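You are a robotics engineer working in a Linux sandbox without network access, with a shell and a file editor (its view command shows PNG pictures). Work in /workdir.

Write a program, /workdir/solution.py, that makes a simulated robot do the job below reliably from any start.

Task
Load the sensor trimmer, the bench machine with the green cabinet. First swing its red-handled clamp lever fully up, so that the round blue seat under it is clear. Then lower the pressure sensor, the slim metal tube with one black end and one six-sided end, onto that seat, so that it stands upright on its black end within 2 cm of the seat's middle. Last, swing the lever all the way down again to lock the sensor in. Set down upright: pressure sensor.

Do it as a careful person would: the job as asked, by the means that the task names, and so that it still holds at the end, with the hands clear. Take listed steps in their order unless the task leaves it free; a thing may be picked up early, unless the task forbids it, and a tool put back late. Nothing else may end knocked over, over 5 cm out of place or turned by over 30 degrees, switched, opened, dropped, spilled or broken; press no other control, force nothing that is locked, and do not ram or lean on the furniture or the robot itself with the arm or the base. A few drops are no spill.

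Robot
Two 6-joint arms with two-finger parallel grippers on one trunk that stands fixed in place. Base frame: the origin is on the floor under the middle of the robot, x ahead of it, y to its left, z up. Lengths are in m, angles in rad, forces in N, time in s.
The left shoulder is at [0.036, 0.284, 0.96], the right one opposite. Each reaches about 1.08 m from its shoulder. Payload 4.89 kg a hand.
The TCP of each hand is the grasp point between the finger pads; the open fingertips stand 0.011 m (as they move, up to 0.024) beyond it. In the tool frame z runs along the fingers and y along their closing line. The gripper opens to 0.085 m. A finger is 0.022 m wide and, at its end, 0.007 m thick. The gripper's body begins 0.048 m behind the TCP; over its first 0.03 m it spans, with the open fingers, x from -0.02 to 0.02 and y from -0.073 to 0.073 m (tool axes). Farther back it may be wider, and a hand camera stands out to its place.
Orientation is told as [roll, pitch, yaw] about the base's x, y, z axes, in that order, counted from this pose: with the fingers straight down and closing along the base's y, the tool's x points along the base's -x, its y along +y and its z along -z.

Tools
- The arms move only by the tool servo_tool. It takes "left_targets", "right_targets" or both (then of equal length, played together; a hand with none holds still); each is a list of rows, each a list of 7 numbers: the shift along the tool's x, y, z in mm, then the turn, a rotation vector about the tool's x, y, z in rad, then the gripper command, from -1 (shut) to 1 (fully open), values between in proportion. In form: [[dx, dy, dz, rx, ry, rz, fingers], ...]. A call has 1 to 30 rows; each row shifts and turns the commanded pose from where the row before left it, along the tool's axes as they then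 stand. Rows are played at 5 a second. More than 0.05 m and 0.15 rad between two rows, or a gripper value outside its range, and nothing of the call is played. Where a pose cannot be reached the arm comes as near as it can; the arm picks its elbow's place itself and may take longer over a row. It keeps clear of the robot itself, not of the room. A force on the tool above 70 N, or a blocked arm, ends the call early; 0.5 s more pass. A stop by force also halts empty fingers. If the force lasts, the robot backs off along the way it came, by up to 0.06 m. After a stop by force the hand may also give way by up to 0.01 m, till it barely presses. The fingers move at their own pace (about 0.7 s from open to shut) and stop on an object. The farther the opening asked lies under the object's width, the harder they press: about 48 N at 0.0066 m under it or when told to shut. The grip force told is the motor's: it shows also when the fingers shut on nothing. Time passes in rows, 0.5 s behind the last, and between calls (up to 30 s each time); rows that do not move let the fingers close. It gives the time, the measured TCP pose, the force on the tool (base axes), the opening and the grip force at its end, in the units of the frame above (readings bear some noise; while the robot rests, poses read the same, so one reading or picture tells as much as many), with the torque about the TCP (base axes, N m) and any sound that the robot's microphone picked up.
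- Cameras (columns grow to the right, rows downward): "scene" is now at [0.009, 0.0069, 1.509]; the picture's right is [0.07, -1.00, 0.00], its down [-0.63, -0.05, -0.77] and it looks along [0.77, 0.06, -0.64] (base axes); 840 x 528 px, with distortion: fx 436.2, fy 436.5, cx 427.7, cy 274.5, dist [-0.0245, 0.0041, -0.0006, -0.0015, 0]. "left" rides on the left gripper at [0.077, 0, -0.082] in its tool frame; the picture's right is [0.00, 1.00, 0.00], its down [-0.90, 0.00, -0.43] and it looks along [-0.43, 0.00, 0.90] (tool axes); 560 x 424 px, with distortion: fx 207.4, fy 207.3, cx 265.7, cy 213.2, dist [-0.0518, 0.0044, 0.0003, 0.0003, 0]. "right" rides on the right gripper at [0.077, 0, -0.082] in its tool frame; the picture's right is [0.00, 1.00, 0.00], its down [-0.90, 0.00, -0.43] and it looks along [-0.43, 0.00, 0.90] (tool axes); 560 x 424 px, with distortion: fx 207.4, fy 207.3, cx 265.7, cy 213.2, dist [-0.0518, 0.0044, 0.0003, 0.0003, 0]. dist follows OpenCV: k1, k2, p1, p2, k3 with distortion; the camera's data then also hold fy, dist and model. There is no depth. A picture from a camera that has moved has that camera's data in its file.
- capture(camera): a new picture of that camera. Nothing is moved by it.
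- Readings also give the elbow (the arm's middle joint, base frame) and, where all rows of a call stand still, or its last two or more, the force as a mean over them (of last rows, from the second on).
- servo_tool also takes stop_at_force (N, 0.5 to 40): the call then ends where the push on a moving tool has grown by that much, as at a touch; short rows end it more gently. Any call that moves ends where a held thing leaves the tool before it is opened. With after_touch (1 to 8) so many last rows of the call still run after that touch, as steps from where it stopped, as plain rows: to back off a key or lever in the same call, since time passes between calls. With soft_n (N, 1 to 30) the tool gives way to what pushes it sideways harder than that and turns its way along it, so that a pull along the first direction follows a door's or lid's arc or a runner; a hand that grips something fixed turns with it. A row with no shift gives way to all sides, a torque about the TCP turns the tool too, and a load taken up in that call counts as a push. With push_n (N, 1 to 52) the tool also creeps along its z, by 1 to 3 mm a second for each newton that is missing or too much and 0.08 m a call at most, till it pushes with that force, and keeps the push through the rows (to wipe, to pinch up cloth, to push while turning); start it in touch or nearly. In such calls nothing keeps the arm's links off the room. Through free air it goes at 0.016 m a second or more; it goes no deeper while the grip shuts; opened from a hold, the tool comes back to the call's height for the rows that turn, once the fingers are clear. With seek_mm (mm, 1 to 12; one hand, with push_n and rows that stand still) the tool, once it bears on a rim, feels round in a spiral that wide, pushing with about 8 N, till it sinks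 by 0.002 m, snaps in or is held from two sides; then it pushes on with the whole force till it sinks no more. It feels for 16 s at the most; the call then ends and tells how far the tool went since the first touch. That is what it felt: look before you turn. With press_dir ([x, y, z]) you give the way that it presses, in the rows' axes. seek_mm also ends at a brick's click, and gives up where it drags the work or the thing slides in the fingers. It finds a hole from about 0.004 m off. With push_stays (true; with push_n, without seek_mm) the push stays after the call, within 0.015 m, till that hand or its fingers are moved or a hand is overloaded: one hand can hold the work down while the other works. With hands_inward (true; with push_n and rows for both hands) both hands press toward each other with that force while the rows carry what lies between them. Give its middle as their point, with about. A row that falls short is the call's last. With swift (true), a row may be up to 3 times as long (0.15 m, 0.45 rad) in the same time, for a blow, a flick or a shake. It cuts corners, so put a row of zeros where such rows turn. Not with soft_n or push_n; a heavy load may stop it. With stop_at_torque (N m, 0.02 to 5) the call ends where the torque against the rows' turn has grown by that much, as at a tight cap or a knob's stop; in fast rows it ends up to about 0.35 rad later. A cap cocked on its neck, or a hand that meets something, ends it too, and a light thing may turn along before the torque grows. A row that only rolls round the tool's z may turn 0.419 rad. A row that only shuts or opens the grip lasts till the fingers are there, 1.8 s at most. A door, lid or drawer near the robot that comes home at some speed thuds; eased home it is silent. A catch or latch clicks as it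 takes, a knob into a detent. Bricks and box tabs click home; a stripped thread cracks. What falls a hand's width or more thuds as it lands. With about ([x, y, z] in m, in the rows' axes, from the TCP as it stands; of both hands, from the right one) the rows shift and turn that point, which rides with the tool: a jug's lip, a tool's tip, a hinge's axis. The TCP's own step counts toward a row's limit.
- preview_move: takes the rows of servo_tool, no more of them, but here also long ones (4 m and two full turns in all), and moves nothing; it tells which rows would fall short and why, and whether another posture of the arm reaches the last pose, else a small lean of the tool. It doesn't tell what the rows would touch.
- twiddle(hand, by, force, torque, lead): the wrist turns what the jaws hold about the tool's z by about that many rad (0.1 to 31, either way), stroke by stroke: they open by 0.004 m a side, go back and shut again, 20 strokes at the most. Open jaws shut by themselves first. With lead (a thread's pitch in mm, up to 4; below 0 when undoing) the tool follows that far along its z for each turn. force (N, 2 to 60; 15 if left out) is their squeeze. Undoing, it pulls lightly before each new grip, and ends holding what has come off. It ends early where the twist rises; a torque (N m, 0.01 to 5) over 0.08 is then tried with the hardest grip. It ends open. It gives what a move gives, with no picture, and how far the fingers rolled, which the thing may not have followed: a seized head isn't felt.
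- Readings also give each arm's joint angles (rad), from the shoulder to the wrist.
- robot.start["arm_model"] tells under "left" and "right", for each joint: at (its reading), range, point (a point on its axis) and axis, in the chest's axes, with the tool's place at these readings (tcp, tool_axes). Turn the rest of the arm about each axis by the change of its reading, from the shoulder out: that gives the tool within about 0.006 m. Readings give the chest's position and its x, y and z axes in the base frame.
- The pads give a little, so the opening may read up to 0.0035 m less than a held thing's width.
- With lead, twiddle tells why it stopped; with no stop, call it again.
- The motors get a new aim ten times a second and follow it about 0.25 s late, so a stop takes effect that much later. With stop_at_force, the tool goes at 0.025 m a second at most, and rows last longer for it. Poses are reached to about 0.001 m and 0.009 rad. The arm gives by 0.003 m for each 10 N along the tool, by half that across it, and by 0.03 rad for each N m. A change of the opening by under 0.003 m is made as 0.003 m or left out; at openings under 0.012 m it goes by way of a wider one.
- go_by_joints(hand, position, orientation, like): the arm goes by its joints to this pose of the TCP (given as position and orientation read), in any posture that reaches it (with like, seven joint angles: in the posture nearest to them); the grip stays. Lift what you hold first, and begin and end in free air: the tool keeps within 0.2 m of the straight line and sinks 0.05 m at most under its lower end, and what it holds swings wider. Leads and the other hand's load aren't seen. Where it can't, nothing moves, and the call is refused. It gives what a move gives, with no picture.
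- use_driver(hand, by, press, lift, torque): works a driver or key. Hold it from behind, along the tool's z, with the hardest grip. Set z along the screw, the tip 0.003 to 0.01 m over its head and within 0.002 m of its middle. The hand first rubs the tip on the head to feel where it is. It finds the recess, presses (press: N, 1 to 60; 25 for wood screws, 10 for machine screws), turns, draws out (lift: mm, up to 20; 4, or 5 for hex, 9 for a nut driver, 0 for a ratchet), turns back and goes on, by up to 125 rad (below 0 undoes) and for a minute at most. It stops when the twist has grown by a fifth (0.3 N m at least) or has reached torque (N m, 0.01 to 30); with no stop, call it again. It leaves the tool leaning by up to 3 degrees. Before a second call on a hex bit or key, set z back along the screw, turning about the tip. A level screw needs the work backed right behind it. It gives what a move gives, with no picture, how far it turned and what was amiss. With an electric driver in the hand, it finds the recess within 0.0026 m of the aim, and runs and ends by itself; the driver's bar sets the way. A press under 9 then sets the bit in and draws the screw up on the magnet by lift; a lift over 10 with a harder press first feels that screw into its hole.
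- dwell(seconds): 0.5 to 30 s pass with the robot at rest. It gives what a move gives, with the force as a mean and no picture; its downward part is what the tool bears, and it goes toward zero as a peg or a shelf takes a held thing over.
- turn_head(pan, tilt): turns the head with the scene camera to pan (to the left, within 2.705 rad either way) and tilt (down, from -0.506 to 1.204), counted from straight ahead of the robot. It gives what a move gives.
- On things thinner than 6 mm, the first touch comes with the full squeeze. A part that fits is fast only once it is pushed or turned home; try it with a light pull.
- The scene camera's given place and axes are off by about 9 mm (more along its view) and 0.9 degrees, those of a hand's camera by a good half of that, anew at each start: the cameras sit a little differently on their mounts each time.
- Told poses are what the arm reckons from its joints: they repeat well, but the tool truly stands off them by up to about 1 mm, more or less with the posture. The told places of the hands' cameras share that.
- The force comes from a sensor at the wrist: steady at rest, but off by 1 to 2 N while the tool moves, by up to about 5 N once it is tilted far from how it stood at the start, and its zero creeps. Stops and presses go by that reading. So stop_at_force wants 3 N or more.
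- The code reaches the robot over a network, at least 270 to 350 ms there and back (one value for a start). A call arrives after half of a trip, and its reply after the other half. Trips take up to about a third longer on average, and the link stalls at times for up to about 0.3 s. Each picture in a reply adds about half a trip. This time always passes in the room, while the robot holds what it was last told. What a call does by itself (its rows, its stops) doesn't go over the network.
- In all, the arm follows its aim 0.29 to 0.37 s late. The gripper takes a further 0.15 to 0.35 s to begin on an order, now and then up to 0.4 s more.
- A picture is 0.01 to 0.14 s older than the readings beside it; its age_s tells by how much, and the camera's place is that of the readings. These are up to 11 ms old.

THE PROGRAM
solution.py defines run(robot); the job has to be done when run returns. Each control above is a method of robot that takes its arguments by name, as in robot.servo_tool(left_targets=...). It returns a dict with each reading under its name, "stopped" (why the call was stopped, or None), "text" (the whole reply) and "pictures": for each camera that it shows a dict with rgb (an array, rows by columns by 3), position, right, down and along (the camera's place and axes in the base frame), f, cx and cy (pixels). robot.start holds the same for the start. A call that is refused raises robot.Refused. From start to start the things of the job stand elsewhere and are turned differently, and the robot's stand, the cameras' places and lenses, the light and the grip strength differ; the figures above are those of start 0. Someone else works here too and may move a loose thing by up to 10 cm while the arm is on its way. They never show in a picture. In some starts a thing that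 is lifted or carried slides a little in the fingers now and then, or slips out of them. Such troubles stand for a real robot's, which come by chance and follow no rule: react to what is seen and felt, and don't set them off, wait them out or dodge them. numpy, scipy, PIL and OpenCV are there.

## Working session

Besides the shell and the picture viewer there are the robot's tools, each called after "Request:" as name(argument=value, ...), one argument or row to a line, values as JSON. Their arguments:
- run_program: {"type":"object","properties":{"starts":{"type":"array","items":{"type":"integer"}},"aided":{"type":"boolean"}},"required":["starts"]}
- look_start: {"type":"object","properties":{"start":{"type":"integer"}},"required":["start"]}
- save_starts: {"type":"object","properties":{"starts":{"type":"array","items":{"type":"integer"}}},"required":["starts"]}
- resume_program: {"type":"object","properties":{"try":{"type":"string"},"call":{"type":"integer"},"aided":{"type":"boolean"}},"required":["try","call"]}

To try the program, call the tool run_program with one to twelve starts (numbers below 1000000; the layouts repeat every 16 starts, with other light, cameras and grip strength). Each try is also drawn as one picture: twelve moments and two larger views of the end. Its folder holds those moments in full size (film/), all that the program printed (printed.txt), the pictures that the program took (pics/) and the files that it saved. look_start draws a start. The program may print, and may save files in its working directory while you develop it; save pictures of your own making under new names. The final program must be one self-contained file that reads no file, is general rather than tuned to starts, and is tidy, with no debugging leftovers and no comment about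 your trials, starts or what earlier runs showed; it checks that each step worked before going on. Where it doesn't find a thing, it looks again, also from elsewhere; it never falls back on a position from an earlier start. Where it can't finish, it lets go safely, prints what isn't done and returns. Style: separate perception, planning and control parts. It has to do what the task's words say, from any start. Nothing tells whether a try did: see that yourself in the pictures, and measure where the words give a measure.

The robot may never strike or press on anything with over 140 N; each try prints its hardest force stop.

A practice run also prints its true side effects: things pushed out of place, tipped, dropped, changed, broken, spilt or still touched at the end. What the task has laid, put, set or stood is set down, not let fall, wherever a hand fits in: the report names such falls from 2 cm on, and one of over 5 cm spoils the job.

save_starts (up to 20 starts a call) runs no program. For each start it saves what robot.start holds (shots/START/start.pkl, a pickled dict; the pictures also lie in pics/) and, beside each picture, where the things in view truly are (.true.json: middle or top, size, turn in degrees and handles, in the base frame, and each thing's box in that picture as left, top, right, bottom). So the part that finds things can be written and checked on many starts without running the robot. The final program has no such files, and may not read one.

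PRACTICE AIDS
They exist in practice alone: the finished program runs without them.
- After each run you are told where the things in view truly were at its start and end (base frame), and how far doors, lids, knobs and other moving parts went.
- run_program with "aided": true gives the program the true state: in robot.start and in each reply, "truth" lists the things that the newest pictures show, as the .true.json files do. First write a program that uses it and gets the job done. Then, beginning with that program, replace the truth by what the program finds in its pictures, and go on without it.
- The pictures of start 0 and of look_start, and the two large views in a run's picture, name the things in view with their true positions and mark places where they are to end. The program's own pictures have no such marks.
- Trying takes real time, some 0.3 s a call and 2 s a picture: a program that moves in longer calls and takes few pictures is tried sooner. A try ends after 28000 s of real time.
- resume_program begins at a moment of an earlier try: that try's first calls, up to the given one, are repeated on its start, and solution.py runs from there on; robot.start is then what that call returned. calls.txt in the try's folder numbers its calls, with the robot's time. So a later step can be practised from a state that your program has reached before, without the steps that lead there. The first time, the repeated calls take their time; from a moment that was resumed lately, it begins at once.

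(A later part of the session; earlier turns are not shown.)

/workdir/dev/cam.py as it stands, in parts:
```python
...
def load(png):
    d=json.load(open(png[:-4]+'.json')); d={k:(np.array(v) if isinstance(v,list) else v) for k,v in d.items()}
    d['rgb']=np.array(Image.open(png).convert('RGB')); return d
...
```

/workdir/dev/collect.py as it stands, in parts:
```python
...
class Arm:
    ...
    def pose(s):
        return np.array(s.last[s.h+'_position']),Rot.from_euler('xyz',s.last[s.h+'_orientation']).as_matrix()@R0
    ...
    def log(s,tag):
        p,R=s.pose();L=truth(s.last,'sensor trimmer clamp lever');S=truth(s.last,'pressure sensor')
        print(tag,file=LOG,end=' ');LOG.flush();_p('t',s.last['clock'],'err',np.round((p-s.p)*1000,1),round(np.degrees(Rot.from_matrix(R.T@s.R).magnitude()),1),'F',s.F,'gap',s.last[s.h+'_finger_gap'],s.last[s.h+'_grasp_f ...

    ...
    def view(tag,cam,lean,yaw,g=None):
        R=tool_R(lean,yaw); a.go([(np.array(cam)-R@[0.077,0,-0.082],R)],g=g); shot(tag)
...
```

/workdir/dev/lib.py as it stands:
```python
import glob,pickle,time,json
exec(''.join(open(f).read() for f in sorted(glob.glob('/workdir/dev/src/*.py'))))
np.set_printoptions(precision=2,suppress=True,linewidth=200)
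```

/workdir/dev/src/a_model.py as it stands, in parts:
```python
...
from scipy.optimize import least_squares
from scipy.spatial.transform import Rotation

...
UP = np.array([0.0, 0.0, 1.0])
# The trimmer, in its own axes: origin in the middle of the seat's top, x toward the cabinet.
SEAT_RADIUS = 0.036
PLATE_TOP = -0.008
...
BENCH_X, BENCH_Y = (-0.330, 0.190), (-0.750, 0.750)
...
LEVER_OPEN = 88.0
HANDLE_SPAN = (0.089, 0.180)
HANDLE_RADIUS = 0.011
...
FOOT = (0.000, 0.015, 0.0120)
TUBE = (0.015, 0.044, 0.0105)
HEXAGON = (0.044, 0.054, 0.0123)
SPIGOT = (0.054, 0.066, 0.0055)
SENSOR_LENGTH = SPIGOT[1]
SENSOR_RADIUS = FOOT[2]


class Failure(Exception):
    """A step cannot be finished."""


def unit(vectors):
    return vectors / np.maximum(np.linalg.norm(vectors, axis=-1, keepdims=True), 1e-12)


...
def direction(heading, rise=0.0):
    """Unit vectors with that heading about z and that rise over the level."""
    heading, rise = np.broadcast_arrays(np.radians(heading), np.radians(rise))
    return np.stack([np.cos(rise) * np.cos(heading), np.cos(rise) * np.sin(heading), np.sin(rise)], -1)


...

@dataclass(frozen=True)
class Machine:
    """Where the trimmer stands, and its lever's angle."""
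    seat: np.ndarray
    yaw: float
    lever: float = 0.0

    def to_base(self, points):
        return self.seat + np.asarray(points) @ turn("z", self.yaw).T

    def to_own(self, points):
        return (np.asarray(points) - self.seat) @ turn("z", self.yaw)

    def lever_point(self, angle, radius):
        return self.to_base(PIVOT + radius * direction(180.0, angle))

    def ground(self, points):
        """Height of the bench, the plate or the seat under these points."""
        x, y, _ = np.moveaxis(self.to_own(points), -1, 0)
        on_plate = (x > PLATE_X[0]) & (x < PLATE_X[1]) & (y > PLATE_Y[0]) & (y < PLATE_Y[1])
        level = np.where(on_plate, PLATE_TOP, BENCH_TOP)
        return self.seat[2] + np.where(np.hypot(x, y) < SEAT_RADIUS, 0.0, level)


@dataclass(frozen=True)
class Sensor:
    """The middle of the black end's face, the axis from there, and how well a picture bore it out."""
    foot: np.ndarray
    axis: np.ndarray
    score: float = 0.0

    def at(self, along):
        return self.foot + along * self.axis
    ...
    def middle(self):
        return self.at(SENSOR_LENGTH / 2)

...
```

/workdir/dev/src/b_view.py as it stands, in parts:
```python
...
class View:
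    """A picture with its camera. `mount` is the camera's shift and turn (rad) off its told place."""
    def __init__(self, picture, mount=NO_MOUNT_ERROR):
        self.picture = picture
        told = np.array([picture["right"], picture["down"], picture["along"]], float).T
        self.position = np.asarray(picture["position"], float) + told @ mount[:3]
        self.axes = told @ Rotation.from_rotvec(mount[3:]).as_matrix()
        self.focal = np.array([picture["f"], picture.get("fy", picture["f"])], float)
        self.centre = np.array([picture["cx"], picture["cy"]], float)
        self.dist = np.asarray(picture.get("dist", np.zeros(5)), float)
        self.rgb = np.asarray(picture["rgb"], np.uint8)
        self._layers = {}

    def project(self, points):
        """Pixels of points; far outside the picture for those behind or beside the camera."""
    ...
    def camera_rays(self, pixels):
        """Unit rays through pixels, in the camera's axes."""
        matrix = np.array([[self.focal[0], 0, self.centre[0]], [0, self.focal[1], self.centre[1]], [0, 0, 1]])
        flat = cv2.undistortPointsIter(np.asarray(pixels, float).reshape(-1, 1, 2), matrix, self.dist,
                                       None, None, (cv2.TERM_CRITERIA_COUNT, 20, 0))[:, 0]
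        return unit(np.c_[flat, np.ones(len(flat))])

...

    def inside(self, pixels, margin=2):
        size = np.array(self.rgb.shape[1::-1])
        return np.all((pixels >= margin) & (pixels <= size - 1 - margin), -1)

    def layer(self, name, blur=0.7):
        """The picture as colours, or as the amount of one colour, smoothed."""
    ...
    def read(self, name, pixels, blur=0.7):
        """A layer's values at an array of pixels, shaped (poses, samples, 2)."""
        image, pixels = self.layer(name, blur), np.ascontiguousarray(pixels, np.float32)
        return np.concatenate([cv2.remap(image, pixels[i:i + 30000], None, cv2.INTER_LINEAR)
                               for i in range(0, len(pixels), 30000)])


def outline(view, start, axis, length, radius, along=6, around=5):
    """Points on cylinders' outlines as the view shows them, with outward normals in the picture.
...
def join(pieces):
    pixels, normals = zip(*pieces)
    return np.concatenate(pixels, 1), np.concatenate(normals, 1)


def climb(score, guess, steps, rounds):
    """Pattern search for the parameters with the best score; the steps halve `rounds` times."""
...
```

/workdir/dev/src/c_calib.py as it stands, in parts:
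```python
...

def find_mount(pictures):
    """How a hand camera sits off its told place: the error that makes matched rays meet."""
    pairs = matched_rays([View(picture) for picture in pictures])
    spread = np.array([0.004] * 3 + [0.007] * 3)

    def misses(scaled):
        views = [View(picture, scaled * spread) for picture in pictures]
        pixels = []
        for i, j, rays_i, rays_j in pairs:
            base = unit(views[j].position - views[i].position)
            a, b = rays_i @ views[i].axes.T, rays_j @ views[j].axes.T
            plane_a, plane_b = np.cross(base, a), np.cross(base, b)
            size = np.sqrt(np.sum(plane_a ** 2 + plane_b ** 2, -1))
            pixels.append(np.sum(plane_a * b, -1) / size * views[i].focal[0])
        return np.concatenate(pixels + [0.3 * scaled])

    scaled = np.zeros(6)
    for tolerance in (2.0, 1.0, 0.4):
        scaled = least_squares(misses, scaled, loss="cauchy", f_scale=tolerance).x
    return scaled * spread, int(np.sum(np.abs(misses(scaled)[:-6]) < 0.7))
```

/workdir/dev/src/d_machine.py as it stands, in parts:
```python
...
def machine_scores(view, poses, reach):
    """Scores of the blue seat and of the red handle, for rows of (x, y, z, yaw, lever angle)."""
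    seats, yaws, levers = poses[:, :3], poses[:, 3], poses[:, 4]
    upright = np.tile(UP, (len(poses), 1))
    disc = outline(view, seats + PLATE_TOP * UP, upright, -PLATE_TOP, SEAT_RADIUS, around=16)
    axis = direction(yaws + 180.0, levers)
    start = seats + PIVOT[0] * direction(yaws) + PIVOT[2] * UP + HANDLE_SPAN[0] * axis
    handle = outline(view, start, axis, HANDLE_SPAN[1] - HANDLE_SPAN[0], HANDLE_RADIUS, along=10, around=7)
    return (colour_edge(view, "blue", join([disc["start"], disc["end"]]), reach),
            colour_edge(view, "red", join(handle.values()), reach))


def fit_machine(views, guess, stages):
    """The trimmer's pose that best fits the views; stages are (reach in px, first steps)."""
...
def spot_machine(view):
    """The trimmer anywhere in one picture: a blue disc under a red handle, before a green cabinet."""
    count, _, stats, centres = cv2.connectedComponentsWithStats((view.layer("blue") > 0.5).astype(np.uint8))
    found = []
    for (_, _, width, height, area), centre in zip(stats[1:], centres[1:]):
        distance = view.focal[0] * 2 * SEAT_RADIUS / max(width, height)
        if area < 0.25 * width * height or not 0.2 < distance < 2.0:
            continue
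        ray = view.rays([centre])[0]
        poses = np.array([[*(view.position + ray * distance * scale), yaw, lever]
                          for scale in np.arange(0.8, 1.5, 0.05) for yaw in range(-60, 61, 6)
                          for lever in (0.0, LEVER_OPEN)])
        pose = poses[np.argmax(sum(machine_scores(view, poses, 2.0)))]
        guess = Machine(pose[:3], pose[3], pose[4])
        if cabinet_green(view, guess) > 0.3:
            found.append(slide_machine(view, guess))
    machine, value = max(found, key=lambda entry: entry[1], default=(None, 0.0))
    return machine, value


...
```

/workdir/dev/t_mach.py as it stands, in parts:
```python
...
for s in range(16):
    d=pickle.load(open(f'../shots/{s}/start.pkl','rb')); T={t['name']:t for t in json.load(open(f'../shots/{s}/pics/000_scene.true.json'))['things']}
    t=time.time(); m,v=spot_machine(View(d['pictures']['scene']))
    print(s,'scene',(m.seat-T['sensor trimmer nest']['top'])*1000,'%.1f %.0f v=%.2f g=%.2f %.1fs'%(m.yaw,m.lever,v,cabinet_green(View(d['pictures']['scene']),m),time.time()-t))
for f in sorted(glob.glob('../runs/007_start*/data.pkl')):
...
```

```bash
cd /workdir/dev; cat > t_v.py <<'EOF'
exec(open('lib.py').read())
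from PIL import Image
rows=[]
def strip(v,N,r):
    c=v.project(N+[0,0,0.03]).astype(int); sl=(slice(max(c[1]-r,0),c[1]+r),slice(max(c[0]-r,0),c[0]+r))
    ims=[v.rgb[sl]]+[np.repeat((v.layer(k)[sl]*255).astype(np.uint8)[...,None],3,2) for k in('red','blue')]
    return np.vstack([cv2.resize(i,(240,240),interpolation=cv2.INTER_CUBIC) for i in ims])
for s in (3,15,4):
    d=pickle.load(open(f'../shots/{s}/start.pkl','rb')); T={t['name']:t for t in json.load(open(f'../shots/{s}/pics/000_scene.true.json'))['things']}
    rows.append(strip(View(d['pictures']['scene']),np.array(T['sensor trimmer nest']['top']),50))
for s,k in ((12,1),(15,2),(15,3)):
    D=pickle.load(open(f'../runs/007_start{s}/data.pkl','rb')); rows.append(strip(View(D[k]['pic']),D[0]['N'],75))
Image.fromarray(np.hstack(rows)).save('../pics/z.png')
# colour stats
for s in range(16):
    d=pickle.load(open(f'../shots/{s}/start.pkl','rb')); T={t['name']:t for t in json.load(open(f'../shots/{s}/pics/000_scene.true.json'))['things']}
    v=View(d['pictures']['scene']); N=np.array(T['sensor trimmer nest']['top'])
    c=lambda p:v.read('colour',v.project(N+np.array(p))[None,None])[0,0]*255
    print(s,c([-0.07,-0.1,-0.008]).round(),c([-0.25,0.0,-0.03]).round(),end=' ;' if s%2==0 else '\n')
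EOF
python3 t_v.py
```

```text
0 [169. 183. 200.] [136. 221. 189.] ;1 [103. 116. 135.] [ 85. 152. 135.]
2 [ 92.  98. 113.] [ 71. 114. 101.] ;3 [184. 178. 178.] [136. 195. 157.]
4 [67. 64. 63.] [51. 79. 56.] ;5 [123. 120. 120.] [102. 153. 117.]
6 [130. 137. 146.] [ 88. 154. 124.] ;7 [133. 130. 135.] [109. 168. 132.]
8 [90. 90. 93.] [ 80. 125.  99.] ;9 [156. 154. 164.] [113. 183. 150.]
10 [ 97.  99. 103.] [ 84. 137. 108.] ;11 [112. 120. 141.] [ 84. 141. 123.]
12 [140. 146. 153.] [ 93. 150. 123.] ;13 [117. 118. 129.] [ 85. 139. 112.]
14 [103. 105. 116.] [ 84. 140. 114.] ;15 [94. 91. 92.] [ 73. 110.  83.]
```

View /workdir/pics/z.png

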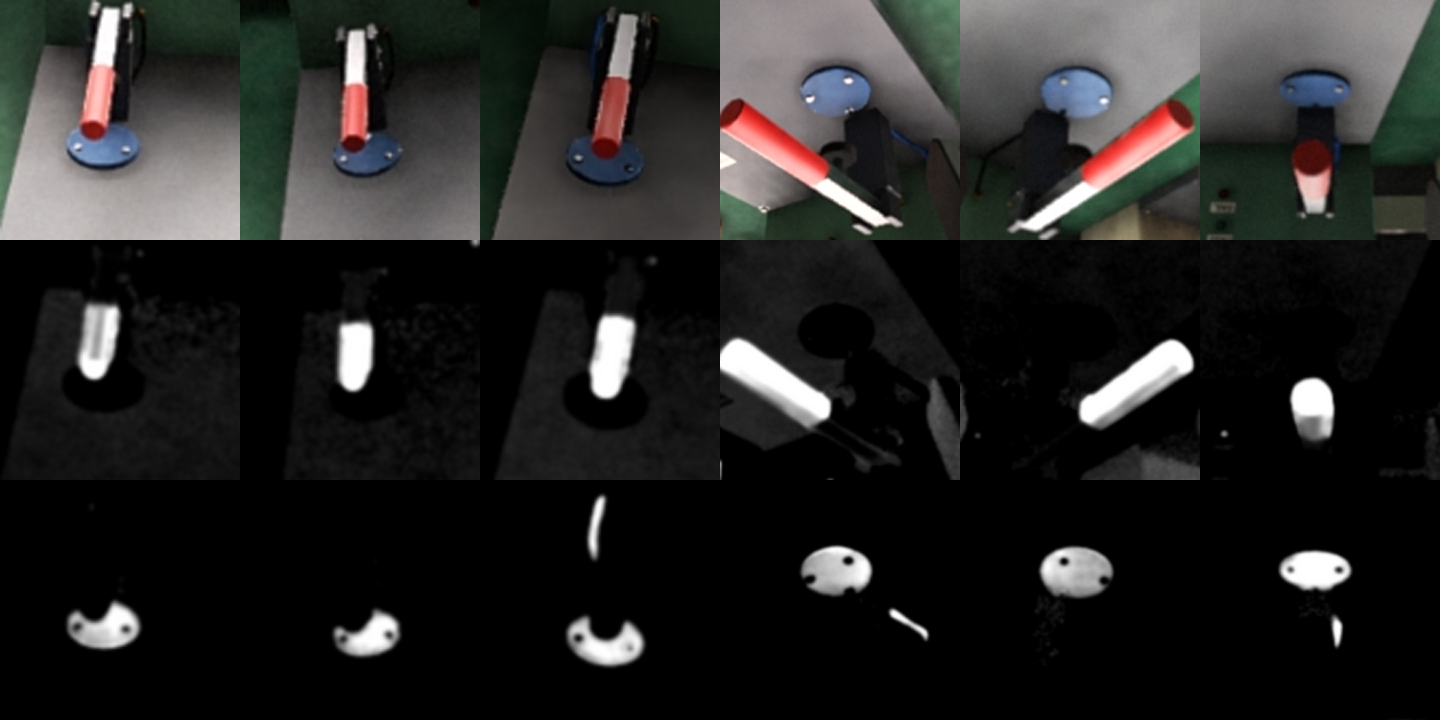

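```bash
cd /workdir/dev; python3 - <<'EOF'
s=open('src/d_machine.py').read()
s=s.replace("disc = outline(view, seats + PLATE_TOP * UP, upright, -PLATE_TOP, SEAT_RADIUS, around=16)","disc = outline(view, seats - 0.001 * UP, upright, 0.001, SEAT_RADIUS, around=16)")
s=s.replace("""    count, _, stats, centres = cv2.connectedComponentsWithStats((view.layer("blue") > 0.5).astype(np.uint8))
""","""    blue = cv2.morphologyEx((view.layer("blue") > 0.35).astype(np.uint8), cv2.MORPH_CLOSE, np.ones((5, 5)))
    _, _, stats, centres = cv2.connectedComponentsWithStats(blue)
""").replace("np.arange(0.8, 1.5, 0.05)","np.arange(0.6, 1.5, 0.05)")
open('src/d_machine.py','w').write(s)
EOF
cat > t_cal.py <<'EOF'
exec(open('lib.py').read())
ref={}
for f in sorted(glob.glob('../runs/007_start*/data.pkl')):
    D=pickle.load(open(f,'rb')); N=D[0]['N']
    pics=[d['pic'] for d in D if d['tag'] in('cal','up_far','up_near','plate_near','plate_far','ly_survey','ly_far','ly_near')]
    ref[f],n=find_mount(pics); m4,n4=find_mount(pics[:4])
    views=[View(p,ref[f]) for p in pics[:4]]
    m,v=fit_machine(views,Machine(N+[0.004,-0.004,0.003],2.0),[(3,[.004,.004,.004,3,0]),(1.2,[.001,.001,.001,1,0])])
    def sc(rows):
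        global SEAT_RADIUS,HANDLE_SPAN,HANDLE_RADIUS
        o=[]
        for r in rows:
            SEAT_RADIUS=r[0];HANDLE_SPAN=(r[1],r[2]);HANDLE_RADIUS=r[3]
            o.append(np.mean([sum(machine_scores(w,np.r_[m.seat,0,0][None],1.2))[0] for w in views]))
        return np.array(o)
    b,_=climb(sc,[.036,.089,.18,.011],[.0005]*4,2); sc([[.036,.089,.18,.011]])
    print(f[12:19],n,(m4-ref[f])[:3]*1000,np.degrees((m4-ref[f])[3:]),(m.seat-N)*1000,'%.2f %.2f'%(m.yaw,v),b*1000)
pickle.dump(ref,open('ref.pkl','wb'))
EOF
python3 t_cal.py
```

```text
start10 2750 [ 1.45 -0.93 -1.72] [ 0.02 -0.21  0.01] [-2.38 -0.25  0.  ] 0.12 0.49 [ 36.75  91.25 179.25  11.75]
start11 2901 [-1.16 -1.79 -4.23] [-0.04  0.21  0.02] [-3.13 -0.5   0.13] 0.00 0.40 [ 38.25  90.25 179.5   11.  ]
start12 2443 [0.34 0.97 1.58] [-0.01 -0.01 -0.09] [-2.12 -1.   -1.75] 0.12 0.40 [ 36.    91.25 179.25  12.  ]
start13 2265 [ 1.34 -1.71 -5.1 ] [ 0.24 -0.06  0.05] [-2.37  0.   -0.38] 0.38 0.46 [ 37.5  91.  179.   11.5]
start14 2708 [ 0.21 -0.25 -1.47] [ 0.06 -0.07  0.19] [-3.37  2.25 -1.25] 0.38 0.44 [ 38.5   90.75 179.5   11.  ]
start15 2586 [-2.82  3.66  6.17] [-0.12  0.34 -0.13] [-2.25 -0.88 -2.37] 0.00 0.44 [ 36.25  91.25 179.5   12.  ]
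start16 1895 [1.83 1.92 0.26] [ 0.27 -0.22  0.14] [-2.5  -1.13 -0.87] -0.25 0.43 [ 37.25  90.75 179.25  11.5 ]
start20 1974 [-0.29 -1.19 -5.73] [ 0.08 -0.03  0.  ] [-2.13  1.   -0.5 ] 0.12 0.45 [ 36.25  90.25 179.5   11.75]
start21 2293 [-0.67  0.24 -0.06] [-0.01  0.11 -0.12] [-2.13 -0.5  -0.62] 0.00 0.46 [ 36.5   90.5  179.5   11.25]
start9/ 1899 [1.56 1.06 2.06] [-0.05 -0.32  0.15] [-3.37 -0.25 -0.25] 0.00 0.46 [ 38.    91.25 179.25  11.25]
```

```bash
cd /workdir/dev; cp src/c_calib.py old_calib.py; cat > src/c_calib.py <<'EOF'
def spots_in(view):
    """Rays (camera axes) to a picture's distinctive spots, and their descriptors."""
    sift = cv2.SIFT_create(nfeatures=2500, contrastThreshold=0.012, enable_precise_upscale=True)
    points, marks = sift.detectAndCompute(cv2.cvtColor(view.rgb, cv2.COLOR_RGB2GRAY), None)
    if len(points) < 10:
        raise Failure("a hand camera shows too little")
    return view.camera_rays([point.pt for point in points]), np.sqrt(marks / marks.sum(1, keepdims=True))


def match_spots(view_a, spots_a, view_b, spots_b):
    """Index pairs of spots that look alike and can be one point of the room (not of the hand)."""
    (rays_a, marks_a), (rays_b, marks_b) = spots_a, spots_b
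    base = unit(view_b.position - view_a.position)
    room_a, room_b = rays_a @ view_a.axes.T, rays_b @ view_b.axes.T
    possible = np.abs(unit(np.cross(base, room_a)) @ room_b.T) < 0.06
    possible &= (room_a @ base)[:, None] > room_b @ base
    possible &= rays_a @ rays_b.T < np.cos(0.015)
    unlike = np.where(possible, np.sqrt(np.maximum(2 - 2 * marks_a @ marks_b.T, 0)), 9.0)
    nearest, two_best = unlike.argmin(1), np.partition(unlike, 1, axis=1)
    keep = two_best[:, 0] < np.minimum(0.8 * two_best[:, 1], 0.5)
    keep &= unlike.argmin(0)[nearest] == np.arange(len(nearest))
    return np.flatnonzero(keep), nearest[keep]


def tracks_in(views):
    """Rays (camera axes) to the same points, shaped (points, views, 3); zero where a view has none."""
    spots = [spots_in(view) for view in views]
    first = np.cumsum([0] + [len(rays) for rays, _ in spots])
    links = np.hstack([np.array(match_spots(views[i], spots[i], views[j], spots[j])) + first[[i, j], None]
                       for i, j in itertools.combinations(range(len(views)), 2)])
    count, labels = connected_components(coo_matrix((np.ones(links.shape[1]), links), (first[-1],) * 2))
    tracks = np.zeros((count, len(views), 3))
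    for i, (rays, _) in enumerate(spots):
        tracks[labels[first[i]:first[i + 1]], i] = rays
    return tracks[tracks.any(2).sum(1) >= 2]


def find_mount(pictures):
    """How a hand camera sits off its told place: the error that makes the tracks' rays meet."""
    tracks = tracks_in([View(picture) for picture in pictures])
    seen = tracks.any(2)
    spread = np.array([0.004] * 3 + [0.007] * 3)

    def misses(scaled):
        views = [View(picture, scaled * spread) for picture in pictures]
        origins = np.array([view.position for view in views])
        rays = np.einsum("vij,pvj->pvi", np.array([view.axes for view in views]), tracks)
        across = (np.eye(3) - rays[..., :, None] * rays[..., None, :]) * seen[..., None, None]
        weights = np.ones(seen.shape)
        for _ in range(2):
            weighted = across * weights[..., None, None]
            points = np.linalg.solve(weighted.sum(1) + 1e-9 * np.eye(3),
                                     np.einsum("pvij,vj->pi", weighted, origins)[..., None])[..., 0]
            sights = points[:, None] - origins
            weights = 1 / np.maximum(np.sum(sights ** 2, -1), 1e-3)
        pixels = np.linalg.norm(unit(sights) - rays, axis=-1)[seen] * views[0].focal[0]
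        return np.r_[pixels, 0.3 * scaled]

    scaled = np.zeros(6)
    for tolerance in (2.0, 0.8, 0.3):
        scaled = least_squares(misses, scaled, loss="cauchy", f_scale=tolerance).x
    return scaled * spread, int(np.sum(misses(scaled)[:-6] < 0.7))


EOF
sed -i 's/^from scipy.spatial.transform import Rotation/from scipy.sparse import coo_matrix\nfrom scipy.sparse.csgraph import connected_components\nfrom scipy.spatial.transform import Rotation/' src/a_model.py
cat > t_cal2.py <<'EOF'
exec(open('lib.py').read())
old=pickle.load(open('ref.pkl','rb')); ref={}
for f in sorted(glob.glob('../runs/007_start*/data.pkl')):
    D=pickle.load(open(f,'rb')); N=D[0]['N']
    pics=[d['pic'] for d in D if d['tag'] in('cal','up_far','plate_far','ly_survey','ly_far','ly_near')]
    ref[f],n=find_mount(pics); t=time.time(); m4,n4=find_mount(pics[:4]); t=time.time()-t
    o=[]
    for mt in (ref[f],m4):
        views=[View(p,mt) for p in pics[:4]]
        m,v=fit_machine(views,Machine(N+[0.004,-0.004,0.003],2.0),[(3,[.004,.004,.004,3,0]),(1.2,[.001,.001,.001,1,0])])
        o.append('%s %.2f %.2f'%((m.seat-N)*1000,m.yaw,v))
    print(f[12:19],n,n4,'%.1fs'%t,'old',(old[f]-ref[f])[:3]*1000,'m4',(m4-ref[f])[:3]*1000,np.degrees((m4-ref[f])[3:]),*o)
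pickle.dump(ref,open('ref2.pkl','wb'))
EOF
python3 t_cal2.py
```

```text
start10 835 244 0.6s old [-0.63  0.39 -0.31] m4 [ 0.33 -1.92 -3.92] [ 0.08 -0.08 -0.  ] [-2.25  0.13 -0.38] 0.12 0.49 [-3.75  0.25 -1.75] 0.12 0.45
start11 915 294 0.7s old [-0.1   0.15  0.7 ] m4 [ 0.5  -0.78 -3.25] [ 0.13 -0.03  0.11] [-3.12 -0.75  0.25] -0.25 0.39 [-4.38 -0.13 -0.  ] -0.12 0.37
start12 790 210 0.5s old [-0.72  0.28  0.26] m4 [0.07 1.44 3.87] [ 0.03 -0.01 -0.  ] [-2.25 -0.75 -1.63] 0.00 0.40 [-1.12 -0.88 -0.75] -0.12 0.41
start13 851 255 0.5s old [-0.62 -0.41 -0.54] m4 [ 1.8  -0.85 -3.01] [ 0.18 -0.21  0.09] [-2.12  0.25 -0.13] 0.12 0.46 [-3.38  1.38 -1.  ] 0.25 0.43
start14 778 215 0.5s old [-0.47  0.15 -0.06] m4 [-0.49  0.9   0.31] [-0.02  0.04  0.12] [-3.5   2.38 -1.63] 0.25 0.44 [-3.    2.25 -0.75] 0.38 0.43
start15 907 222 0.4s old [0.43 0.67 0.59] m4 [-2.56  6.28  7.23] [-0.15  0.36 -0.42] [-2.5  -1.13 -2.75] 0.00 0.43 [ 1.38 -1.25  3.37] 0.50 0.41
start16 659 241 0.5s old [-0.95 -0.1  -0.21] m4 [1.56 1.89 0.38] [ 0.31 -0.24  0.15] [-2.25 -0.5  -0.63] -0.25 0.43 [-1.87 -0.5   0.  ] -0.62 0.43
start20 711 208 0.8s old [0.02 0.26 0.86] m4 [-0.84 -1.3  -1.32] [-0.08  0.1  -0.02] [-2.38  0.75 -0.75] 0.00 0.45 [-2.75  0.63 -1.62] 0.12 0.43
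start21 732 240 0.5s old [-0.24  0.36 -0.29] m4 [-0.49  1.02  0.29] [ 0.03  0.06 -0.11] [-2.13 -0.38 -1.12] 0.00 0.47 [-1.75 -0.38 -0.25] 0.12 0.47
start9/ 741 182 0.5s old [-0.81 -0.23 -0.39] m4 [ 0.88 -0.96 -3.97] [ 0.08 -0.1   0.11] [-3.25  0.38 -0.38] 0.00 0.47 [-4.5   0.63 -0.5 ] -0.12 0.45
```

```bash
cd /workdir/dev; cat > t_cal3.py <<'EOF'
exec(open('lib.py').read())
ref=pickle.load(open('ref2.pkl','rb'))
for f in ref:
    D=pickle.load(open(f,'rb')); N=D[0]['N']
    views=[View(d['pic'],ref[f]) for d in D[:4]]
    def sc(k):
        def g(rows):
            global SEAT_RADIUS,HANDLE_SPAN,HANDLE_RADIUS
            o=[]
            for r in rows:
                if k==0: SEAT_RADIUS=r[3]
                else: HANDLE_SPAN=(0.089,r[3])
                o.append(np.mean([machine_scores(w,np.r_[N+r[:3],0,0][None],1.2)[k][0] for w in views]))
            return np.array(o)
        return g
    a,va=climb(sc(0),[0,0,0,.036],[.001]*4,3); b,vb=climb(sc(1),[0,0,0,.18],[.001]*4,3)
    pics=[d['pic'] for d in D if d['tag'] in('cal','up_far','plate_far','ly_survey','ly_far','ly_near')]
    e=[(find_mount([pics[i] for i in I])[0]-ref[f])[:3]*1000 for I in ([0,1,2,3,6],[0,1,2,3,6,8])]
    print(f[12:19],a*1000,'%.2f'%va,b*1000,'%.2f'%vb,*e)
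EOF
python3 t_cal3.py
```

```text
start10 [ 0.25 -0.25 -2.   37.  ] 0.51 [ -3.5    0.     0.   178.75] 0.51 [ 1.18 -0.88 -2.55] [-0.61  0.06 -0.16]
start11 [ 1.   -0.75 -2.25 38.5 ] 0.47 [ -4.25  -0.25   0.25 178.75] 0.46 [ 0.07 -0.04 -0.58] [-0.64 -0.01  0.52]
start12 [ 1.   -1.   -4.   36.25] 0.44 [ -3.5   -0.5   -1.25 179.  ] 0.40 [ 0.42  0.95 -2.03] [ 0.01 -0.67 -0.05]
start13 [ 1.  -0.5 -2.  38. ] 0.51 [ -4.     0.     0.25 178.  ] 0.51 [-3.   -3.86 -1.21] [-2.99 -3.85 -1.21]
start14 [ 1.    1.75 -4.5  38.75] 0.44 [ -5.    2.   -1.5 178. ] 0.60 [-0.65  0.68 -0.31] [-0.15  0.28 -0.6 ]
start15 [ 0.5  -1.25 -4.5  36.5 ] 0.46 [ -3.75  -1.    -2.75 179.  ] 0.43 [-0.99  0.87 -0.58] [-0.53  1.12 -0.01]
start16 [ 1.5  -0.5  -2.75 38.  ] 0.46 [ -4.     0.    -0.25 178.  ] 0.49 [ 0.63  0.07 -0.81] [-0.31 -0.42 -0.01]
start20 [ 1.    0.5  -3.25 36.75] 0.48 [ -2.5    0.75  -0.5  180.25] 0.46 [-0.63 -0.74  1.88] [-0.55 -0.54  1.18]
start21 [ 0.5  -0.5  -3.25 36.5 ] 0.48 [ -3.75  -0.25  -0.75 178.25] 0.50 [-0.11 -0.27 -1.19] [-0.41  0.37 -0.82]
start9/ [ 0.25  0.   -2.25 38.25] 0.51 [ -5.5    0.5    0.   177.25] 0.58 [ 0.65 -0.45 -1.09] [ 0.22  0.2  -0.42]
```

```bash
cd /workdir/dev; python3 - <<'EOF'
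s=open('src/a_model.py').read()
s=s.replace("HANDLE_SPAN = (0.089, 0.180)","HANDLE_SPAN = (0.093, 0.183)").replace("SEAT_RADIUS = 0.036","SEAT_RADIUS = 0.037")
s=s.replace('''SENSOR_RADIUS = FOOT[2]
''','''SENSOR_RADIUS = FOOT[2]

# The hand, in tool axes.
CAMERA_IN_TOOL = np.array([0.077, 0.0, -0.082])
FULL_GAP = 0.085
''')
s=s.replace('''@dataclass(frozen=True)
class Machine:''','''@dataclass(frozen=True)
class Pose:
    """A place of the TCP; the columns of `axes` are the tool's axes."""
    position: np.ndarray
    axes: np.ndarray

    def shifted(self, shift):
        return Pose(self.position + shift, self.axes)

    def backed(self, distance):
        return self.shifted(-distance * self.axes[:, 2])

    def to_base(self, points):
        return self.position + points @ self.axes.T


def finger_boxes(gap):
    """Boxes (low corner, high corner) round both fingers at this opening, in tool axes."""
    inner = gap / 2
    tip = 0.011 + 0.013 * np.sqrt(max(0.0, 1 - gap / FULL_GAP))
    one = np.array([[[-0.011, inner, tip - 0.038], [0.011, inner + 0.008, tip]],
                    [[-0.018, inner, tip - 0.058], [0.018, inner + 0.029, tip - 0.036]],
                    [[-0.020, 0.0, -0.090], [0.020, inner + 0.032, tip - 0.058]]])
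    return np.concatenate([one, np.sort(one * [1, -1, 1], axis=1)])


def corners(box):
    return np.array(list(itertools.product(*np.transpose(box))))


@dataclass(frozen=True)
class Machine:''')
open('src/a_model.py','w').write(s)
s=open('src/d_machine.py').read()
s=s.replace("seats - 0.001 * UP, upright, 0.001,","seats - 0.005 * UP, upright, 0.005,")
open('src/d_machine.py','w').write(s)
s=open('src/c_calib.py').read()
s=s.replace("""        pixels = np.linalg.norm(unit(sights) - rays, axis=-1)[seen] * views[0].focal[0]
        return np.r_[pixels, 0.3 * scaled]""","""        pixels = (unit(sights) - rays)[seen] * views[0].focal[0]
        return np.r_[pixels.ravel(), 0.2 * scaled]""")
s=s.replace("    return scaled * spread, int(np.sum(misses(scaled)[:-6] < 0.7))","    agreeing = np.linalg.norm(misses(scaled)[:-6].reshape(-1, 3), axis=1) < 0.7\n    return scaled * spread, int(agreeing.sum())")
open('src/c_calib.py','w').write(s)
s=open('src/b_view.py').read()
s=s.replace('''        self._layers = {}
''','''        self.hidden = np.zeros(self.rgb.shape[:2], np.uint8)
        self._layers = {}

    def hide_fingers(self, pose, gap):
        """Marks the part of the picture that the hand's own fingers cover."""
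        for box in finger_boxes(gap):
            hull = cv2.convexHull(np.round(self.project(pose.to_base(corners(box)))).astype(np.int32))
            cv2.fillConvexPoly(self.hidden, hull, 1)
        return self
''')
s=s.replace('''    def inside(self, pixels, margin=2):
        size = np.array(self.rgb.shape[1::-1])
        return np.all((pixels >= margin) & (pixels <= size - 1 - margin), -1)
''','''    def shows(self, pixels):
        """Which pixels lie in the picture and are not covered by the fingers."""
        whole = np.round(pixels).astype(int)
        held = np.clip(whole, 2, np.array(self.hidden.shape[::-1]) - 3)
        return np.all(whole == held, -1) & (self.hidden[held[..., 1], held[..., 0]] == 0)
''')
open('src/b_view.py','w').write(s)
EOF
cat > src/e_sensor.py <<'EOF'
def brightness(view, pixels, blur=0.7):
    return view.read("colour", pixels, blur).mean(-1) + 0.04


def sensor_cues(view, feet, axes, reach):
    """Signs (0 to 1) that the sensor is at these poses; `reach` (px) is how far edges are felt."""
    blur = round(0.5 * reach, 1)
    foot, tube, hexagon, spigot = (outline(view, feet + low * axes, axes, high - low, radius, along=count)
                                   for (low, high, radius), count in
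                                   ((FOOT, 4), (TUBE, 6), (HEXAGON, 2), (SPIGOT, 2)))

    def sides(edge):
        pixels, normals = edge
        return pixels - reach * normals, pixels + reach * normals

    def darker_inside(edge):
        inner, outer = sides(edge)
        step = np.log(brightness(view, outer, blur) / brightness(view, inner, blur))
        return np.mean(np.tanh(step / 0.7) * view.shows(outer), 1)

    def differs(edge):
        inner, outer = sides(edge)
        a, b = view.read("colour", inner, blur), view.read("colour", outer, blur)
        step = np.linalg.norm(a - b, axis=-1) / (np.maximum(a.max(-1), b.max(-1)) + 0.1)
        return np.mean(np.tanh(step / 0.35) * view.shows(inner), 1)

    def middles(part):
        left, right = part["left"][0], part["right"][0]
        return np.concatenate([left + share * (right - left) for share in (0.25, 0.5, 0.75)], 1)

    seam = outline(view, feet + TUBE[0] * axes, axes, 1e-4, TUBE[2], around=5)
    collar = view.project(feet[:, None] + TUBE[0] * axes[:, None] + SENSOR_RADIUS * facing(view, feet, axes))
    up_the_axis = unit(view.project(feet + TUBE[1] * axes) - view.project(feet))[:, None]
    skin = view.project(feet[:, None] + 0.5 * FOOT[1] * axes[:, None] + SENSOR_RADIUS * facing(view, feet, axes))
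    black = brightness(view, skin, blur)
    metal = brightness(view, np.concatenate([middles(tube), middles(hexagon)], 1), blur)
    head = view.read("colour", np.concatenate([middles(hexagon), middles(spigot)], 1), blur)
    beside = [view.read("colour", tube[side][0] + 3 * reach * tube[side][1], blur) for side in ("left", "right")]
    ground = np.median(np.concatenate(beside, 1).mean(-1), 1) + 0.04
    return np.stack([
        darker_inside(foot["left"]), darker_inside(foot["right"]), darker_inside(foot["start"]),
        darker_inside((collar, np.broadcast_to(up_the_axis, collar.shape))),
        differs(tube["left"]), differs(tube["right"]),
        differs(join([hexagon["left"], hexagon["right"]])),
        differs(join([spigot["left"], spigot["right"], spigot["end"]])),
        np.mean(np.tanh(np.log(ground[:, None] / black) / 0.8) * view.shows(skin), 1),
        np.mean(np.tanh(np.log(metal / black.mean(1, keepdims=True)) / 0.6), 1),
        1 - np.tanh(np.mean(np.linalg.norm(beside[0] - beside[1], axis=-1), 1) / ground / 0.5),
        1 - np.tanh(np.mean(np.ptp(head, axis=-1) / (head.max(-1) + 0.1), 1) / 0.3),
    ], -1)


def facing(view, feet, axes):
    """Directions from the sensor's axis to the side of it that faces the camera, fanned out."""
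    side = unit(np.cross(axes, view.position - feet))
    toward = np.cross(side, axes)
    fan = np.radians([-45, -22, 0, 22, 45])[:, None]
    return np.cos(fan) * toward[:, None] + np.sin(fan) * side[:, None]


CUE_WEIGHTS = np.array([1, 1, 1, 1, 1, 1, 1, 1, 1, 1, 0.5, 0.5]) / 11


def sensor_scores(view, feet, axes, reach):
    return sensor_cues(view, feet, axes, reach) @ CUE_WEIGHTS


def resting(machine, rows, lying):
    """Feet and axes for rows of (x, y, heading), where x and y are the black end's middle."""
    places = np.c_[rows[:, :2], np.zeros(len(rows))]
    axes = direction(rows[:, 2], 0.0 if lying else 90.0)
    if lying:
        places = places - axes * FOOT[1] / 2
    places[:, 2] = machine.ground(places + axes * SENSOR_LENGTH / 2) + (SENSOR_RADIUS if lying else 0.0)
    return places, axes


def edge_reach(view, point):
    """How far (px) to either side of an outline to look, for a sensor at that point."""
    size = view.focal[0] * SENSOR_RADIUS / np.linalg.norm(point - view.position)
    return 1.2 if size < 10 else 1.6 if size < 17 else 2.2


def dark_spots(view, machine, near=None, within=0.0):
    """Places (x, y) on the bench or the trimmer where something small and black may be."""
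    x, y = np.meshgrid(np.arange(*BENCH_X, 0.004), np.arange(*BENCH_Y, 0.004))
    places = machine.to_base(np.stack([x.ravel(), y.ravel(), np.zeros(x.size)], -1))
    places[:, 2] = machine.ground(places) + 0.010
    wanted = view.shows(view.project(places)) & (np.linalg.norm(places - view.position, axis=-1) < 0.6)
    if near is not None:
        wanted &= np.linalg.norm((places - near)[:, :2], axis=-1) < within
    places = places[wanted]
    if not len(places):
        return places[:, :2]
    core = np.r_[[np.zeros(3)], 0.006 * direction(np.arange(0, 360, 90))]
    sight = unit(places - view.position)
    side = unit(np.cross(sight, UP))
    circle = direction(np.arange(0, 360, 30))
    ring = 0.021 * (circle[:, :1] * side[:, None] + circle[:, 1:2] * np.cross(sight, side)[:, None])
    inner = brightness(view, view.project(places[:, None] + core)).mean(1)
    outer = np.percentile(brightness(view, view.project(places[:, None] + ring)), 45, axis=1)
    contrast = np.log(outer / inner)
    return places[np.argsort(-contrast)[:min(500, np.sum(contrast > 0.25))], :2]


def find_sensors(view, machine, near=None, within=0.0):
    """Likely poses of the sensor at rest, standing or lying, the best first."""
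    spots = dark_spots(view, machine, near, within)
    found = []
    for lying in (False, True) if len(spots) else ():
        rows = np.array([[x, y, heading] for x, y in spots for heading in (range(0, 360, 15) if lying else (0,))])
        rough = sensor_scores(view, *resting(machine, rows, lying), 2.2)
        for _ in range(4):
            row = rows[np.argmax(rough)]
            rough = np.where(np.linalg.norm(rows[:, :2] - row[:2], axis=1) < 0.012, -1.0, rough)
            reach = edge_reach(view, resting(machine, row[None], lying)[0][0])
            row, value = climb(lambda tried: sensor_scores(view, *resting(machine, tried, lying), reach),
                               row, [0.002, 0.002, 5.0 if lying else 0.0], 4)
            feet, axes = resting(machine, row[None], lying)
            found.append(Sensor(feet[0], axes[0], value))
    return sorted(found, key=lambda sensor: -sensor.score)


EOF
cat > data.py <<'EOF'
def dataset():
    ref=pickle.load(open('/workdir/dev/ref2.pkl','rb')); out=[]
    for f in ref:
        for d in pickle.load(open(f,'rb')):
            if d['tag'] in('held','ly_scene'): continue
            d['view']=View(d['pic'],ref[f]).hide_fingers(Pose(*d['tool']),d['gap']); d['m']=Machine(d['N'],0.0); d['name']=f[17:19]+d['tag']; out.append(d)
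    return out
def draw(view,s,col,img,k,off):
    for lo,hi,r in (FOOT,TUBE,HEXAGON,SPIGOT):
        for p in join(outline(view,(s.foot+lo*s.axis)[None],s.axis[None],hi-lo,r).values())[0][0]:
            cv2.circle(img,tuple(int(x) for x in np.round((p-off+0.5)*k-0.5)),1,col,-1)
def tile(view,s,text,size=200,r=None):
    c=view.project(s.middle); r=r or int(view.focal[0]*0.06/np.linalg.norm(s.middle-view.position))+4
    off=np.round(c).astype(int)-r
    im=cv2.warpAffine(view.rgb,np.float32([[1,0,-off[0]],[0,1,-off[1]]]),(2*r,2*r)); im=cv2.resize(im,(size,size),interpolation=cv2.INTER_CUBIC)
    draw(view,s,(255,0,255),im,size/(2*r),off); cv2.putText(im,text,(2,12),0,0.42,(255,255,0)); return im
def sheet(tiles,cols=8,path='/workdir/pics/z.png'):
    from PIL import Image
    tiles=list(tiles)
    while len(tiles)%cols: tiles.append(tiles[0]*0)
    Image.fromarray(np.vstack([np.hstack(tiles[i:i+cols]) for i in range(0,len(tiles),cols)])).save(path)
EOF
cat > t_sens.py <<'EOF'
exec(open('lib.py').read()); exec(open('data.py').read())
from collections import defaultdict
st=defaultdict(list); bad=[]; good=[]; t=time.time(); DS=dataset()
for d in DS:
    v=d['view']; S=d['sensor']; c=np.array(S['centre']); ly=S['tilt']>45
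    F=find_sensors(v,d['m'])
    ok=[s for s in F if np.linalg.norm(s.middle-c)<0.009 and s.lying==ly]; no=[s for s in F if np.linalg.norm(s.middle-c)>0.02 or s.lying!=ly]
    vis=v.shows(v.project(c+np.array([[0,0,0],[0.02,0,0],[0,0.02,0],[-.02,0,0],[0,-.02,0]]))).all()
    if vis: st[d['tag']].append((ok[0].score if ok else 0,no[0].score if no else 0,*((ok[0].middle-c)*1000 if ok else [np.nan]*3)))
    if no: bad.append((no[0].score,tile(v,no[0],'F %s %.2f'%(d['name'],no[0].score))))
    if vis and d['tag']!='cal': good.append((ok[0].score if ok else 0,tile(v,ok[0] if ok else Sensor(c-0.033*UP,UP),'T %s %.2f'%(d['name'],ok[0].score if ok else 0))))
print('%.2fs each'%((time.time()-t)/len(DS)))
for k,a in st.items():
    a=np.array(a); print(k,len(a),'true',np.percentile(a[:,0],[0,25,50]),'false max %.2f'%a[:,1].max(),'wrong',int((a[:,1]>a[:,0]).sum()),'err',np.nanmean(a[:,2:],0),np.nanmax(np.abs(a[:,2:]),0))
sheet([b[1] for b in sorted(bad,key=lambda b:-b[0])[:16]]+[b[1] for b in sorted(good,key=lambda b:b[0])[:16]])
EOF
python3 t_sens.py
```

```text
0.77s each
cal 9 true [0.   0.   0.59] false max 0.60 wrong 4 err [0.3 1.3 0. ] [1. 3. 0.]
```

View /workdir/pics/z.png

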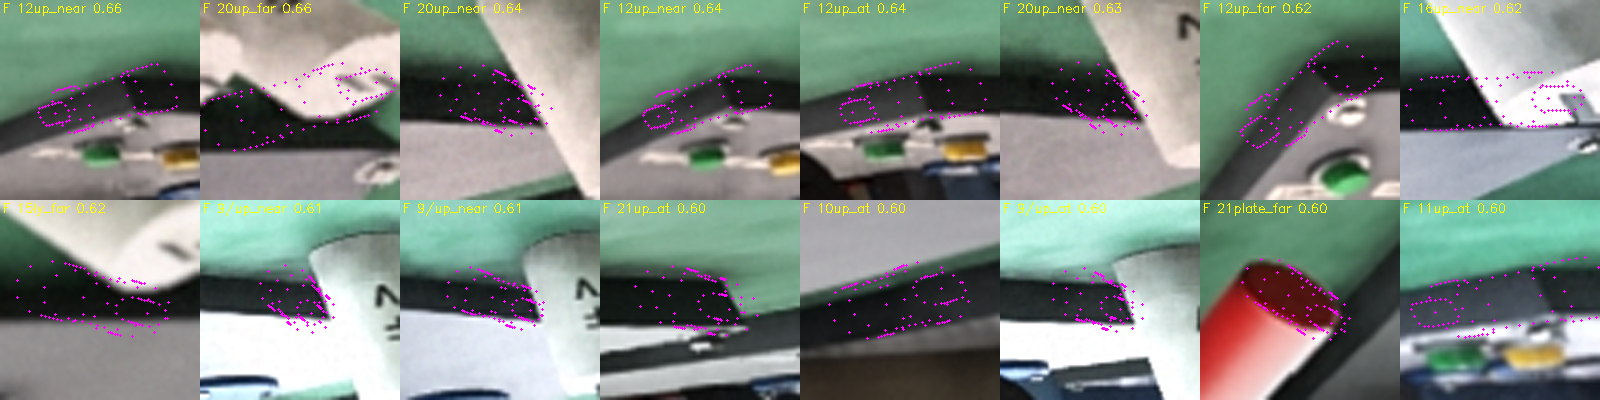

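```bash
cd /workdir/dev; python3 - <<'EOF'
s=open('src/b_view.py').read()
s=s.replace("""            hull = cv2.convexHull(np.round(self.project(pose.to_base(corners(box)))).astype(np.int32))
            cv2.fillConvexPoly(self.hidden, hull, 1)
""","""            pixels = self.project(pose.to_base(box_points(box, 0.006)))
            pixels = pixels[pixels[:, 1] > 0]
            cv2.fillConvexPoly(self.hidden, cv2.convexHull(np.round(pixels).astype(np.int32)), 1)
""")
open('src/b_view.py','w').write(s)
s=open('src/a_model.py').read()
s=s.replace('''def corners(box):
    return np.array(list(itertools.product(*np.transpose(box))))
''','''def box_points(box, spacing):
    """A grid of points that fills a box."""
    lines = [np.linspace(low, high, 2 + int((high - low) / spacing)) for low, high in np.transpose(box)]
    return np.stack(np.meshgrid(*lines), -1).reshape(-1, 3)
''')
open('src/a_model.py','w').write(s)
EOF
cat > t_v.py <<'EOF'
exec(open('lib.py').read()); exec(open('data.py').read())
ref=pickle.load(open('ref2.pkl','rb')); f=list(ref)[2]; D=pickle.load(open(f,'rb')); T=[]
for tag in ('ly_far','up_near','held'):
    d=[x for x in D if x['tag']==tag][0]; v=View(d['pic'],ref[f]).hide_fingers(Pose(*d['tool']),d['gap']); im=(255*(v.rgb/255.)**0.6).astype(np.uint8)
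    cv2.drawContours(im,cv2.findContours(v.hidden,cv2.RETR_LIST,1)[0],-1,(255,0,255),1); T.append(im[160:])
sheet(T,3)
EOF
python3 t_v.py
```

```text
(no output)
```

View /workdir/pics/z.png

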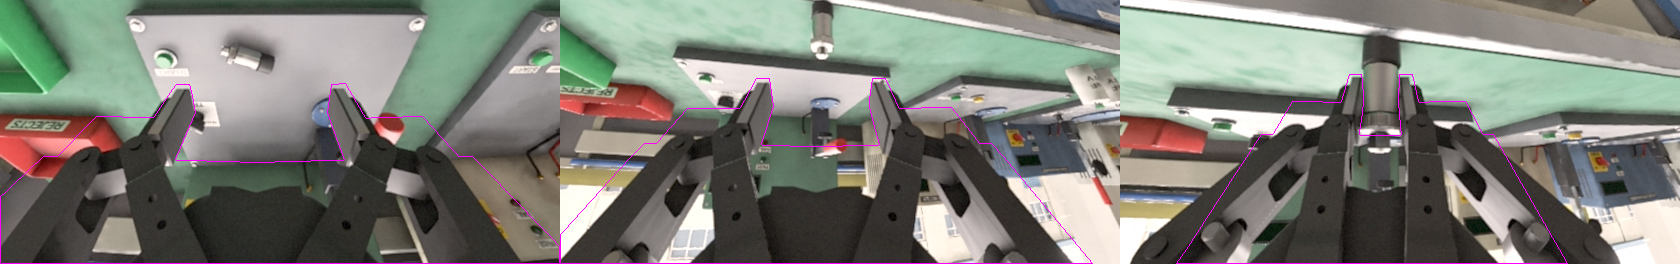

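```bash
cd /workdir/dev; python3 - <<'EOF'
s=open('src/a_model.py').read()
s=s.replace("""                    [[-0.018, inner, tip - 0.058], [0.018, inner + 0.029, tip - 0.036]],
                    [[-0.020, 0.0, -0.090], [0.020, inner + 0.032, tip - 0.058]]])""","""                    [[-0.014, inner, tip - 0.052], [0.014, inner + 0.026, tip - 0.038]],
                    [[-0.019, 0.8 * inner, -0.052], [0.019, inner + 0.031, tip - 0.052]],
                    [[-0.020, 0.0, -0.090], [0.020, 0.048 + 0.6 * inner, -0.050]]])""")
open('src/a_model.py','w').write(s)
EOF
python3 t_sens.py
```

```text
0.83s each
cal 21 true [0.   0.   0.51] false max 0.74 wrong 13 err [0.64 0.16 0.  ] [3.75 3.   0.  ]
up_far 10 true [0.   0.74 0.76] false max 0.73 wrong 2 err [ 2.06 -0.25  0.  ] [3.5  0.75 0.  ]
up_near 20 true [0.   0.73 0.82] false max 0.80 wrong 4 err [1.97 0.13 0.  ] [4.   1.75 0.  ]
up_at 10 true [0.68 0.74 0.78] false max 0.75 wrong 1 err [1.17 0.28 0.  ] [4.   1.25 0.  ]
plate_near 30 true [0.83 0.84 0.86] false max 0.70 wrong 0 err [2.03 0.17 0.  ] [4. 2. 0.]
plate_far 10 true [0.78 0.79 0.8 ] false max 0.73 wrong 0 err [1.43 0.05 0.  ] [2.75 2.25 0.  ]
plate_at 10 true [0.78 0.8  0.81] false max 0.69 wrong 0 err [2.23 0.38 0.  ] [3.75 2.25 0.  ]
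ly_survey 10 true [0.   0.   0.66] false max 0.73 wrong 6 err [1.47 0.23 0.  ] [2.48 1.61 0.  ]
ly_far 10 true [0.   0.14 0.59] false max 0.70 wrong 6 err [-0.9   0.58  0.  ] [4.22 3.42 0.  ]
ly_near 9 true [0.   0.54 0.55] false max 0.58 wrong 3 err [-0.88 -0.24  0.  ] [7.73 3.91 0.  ]
```

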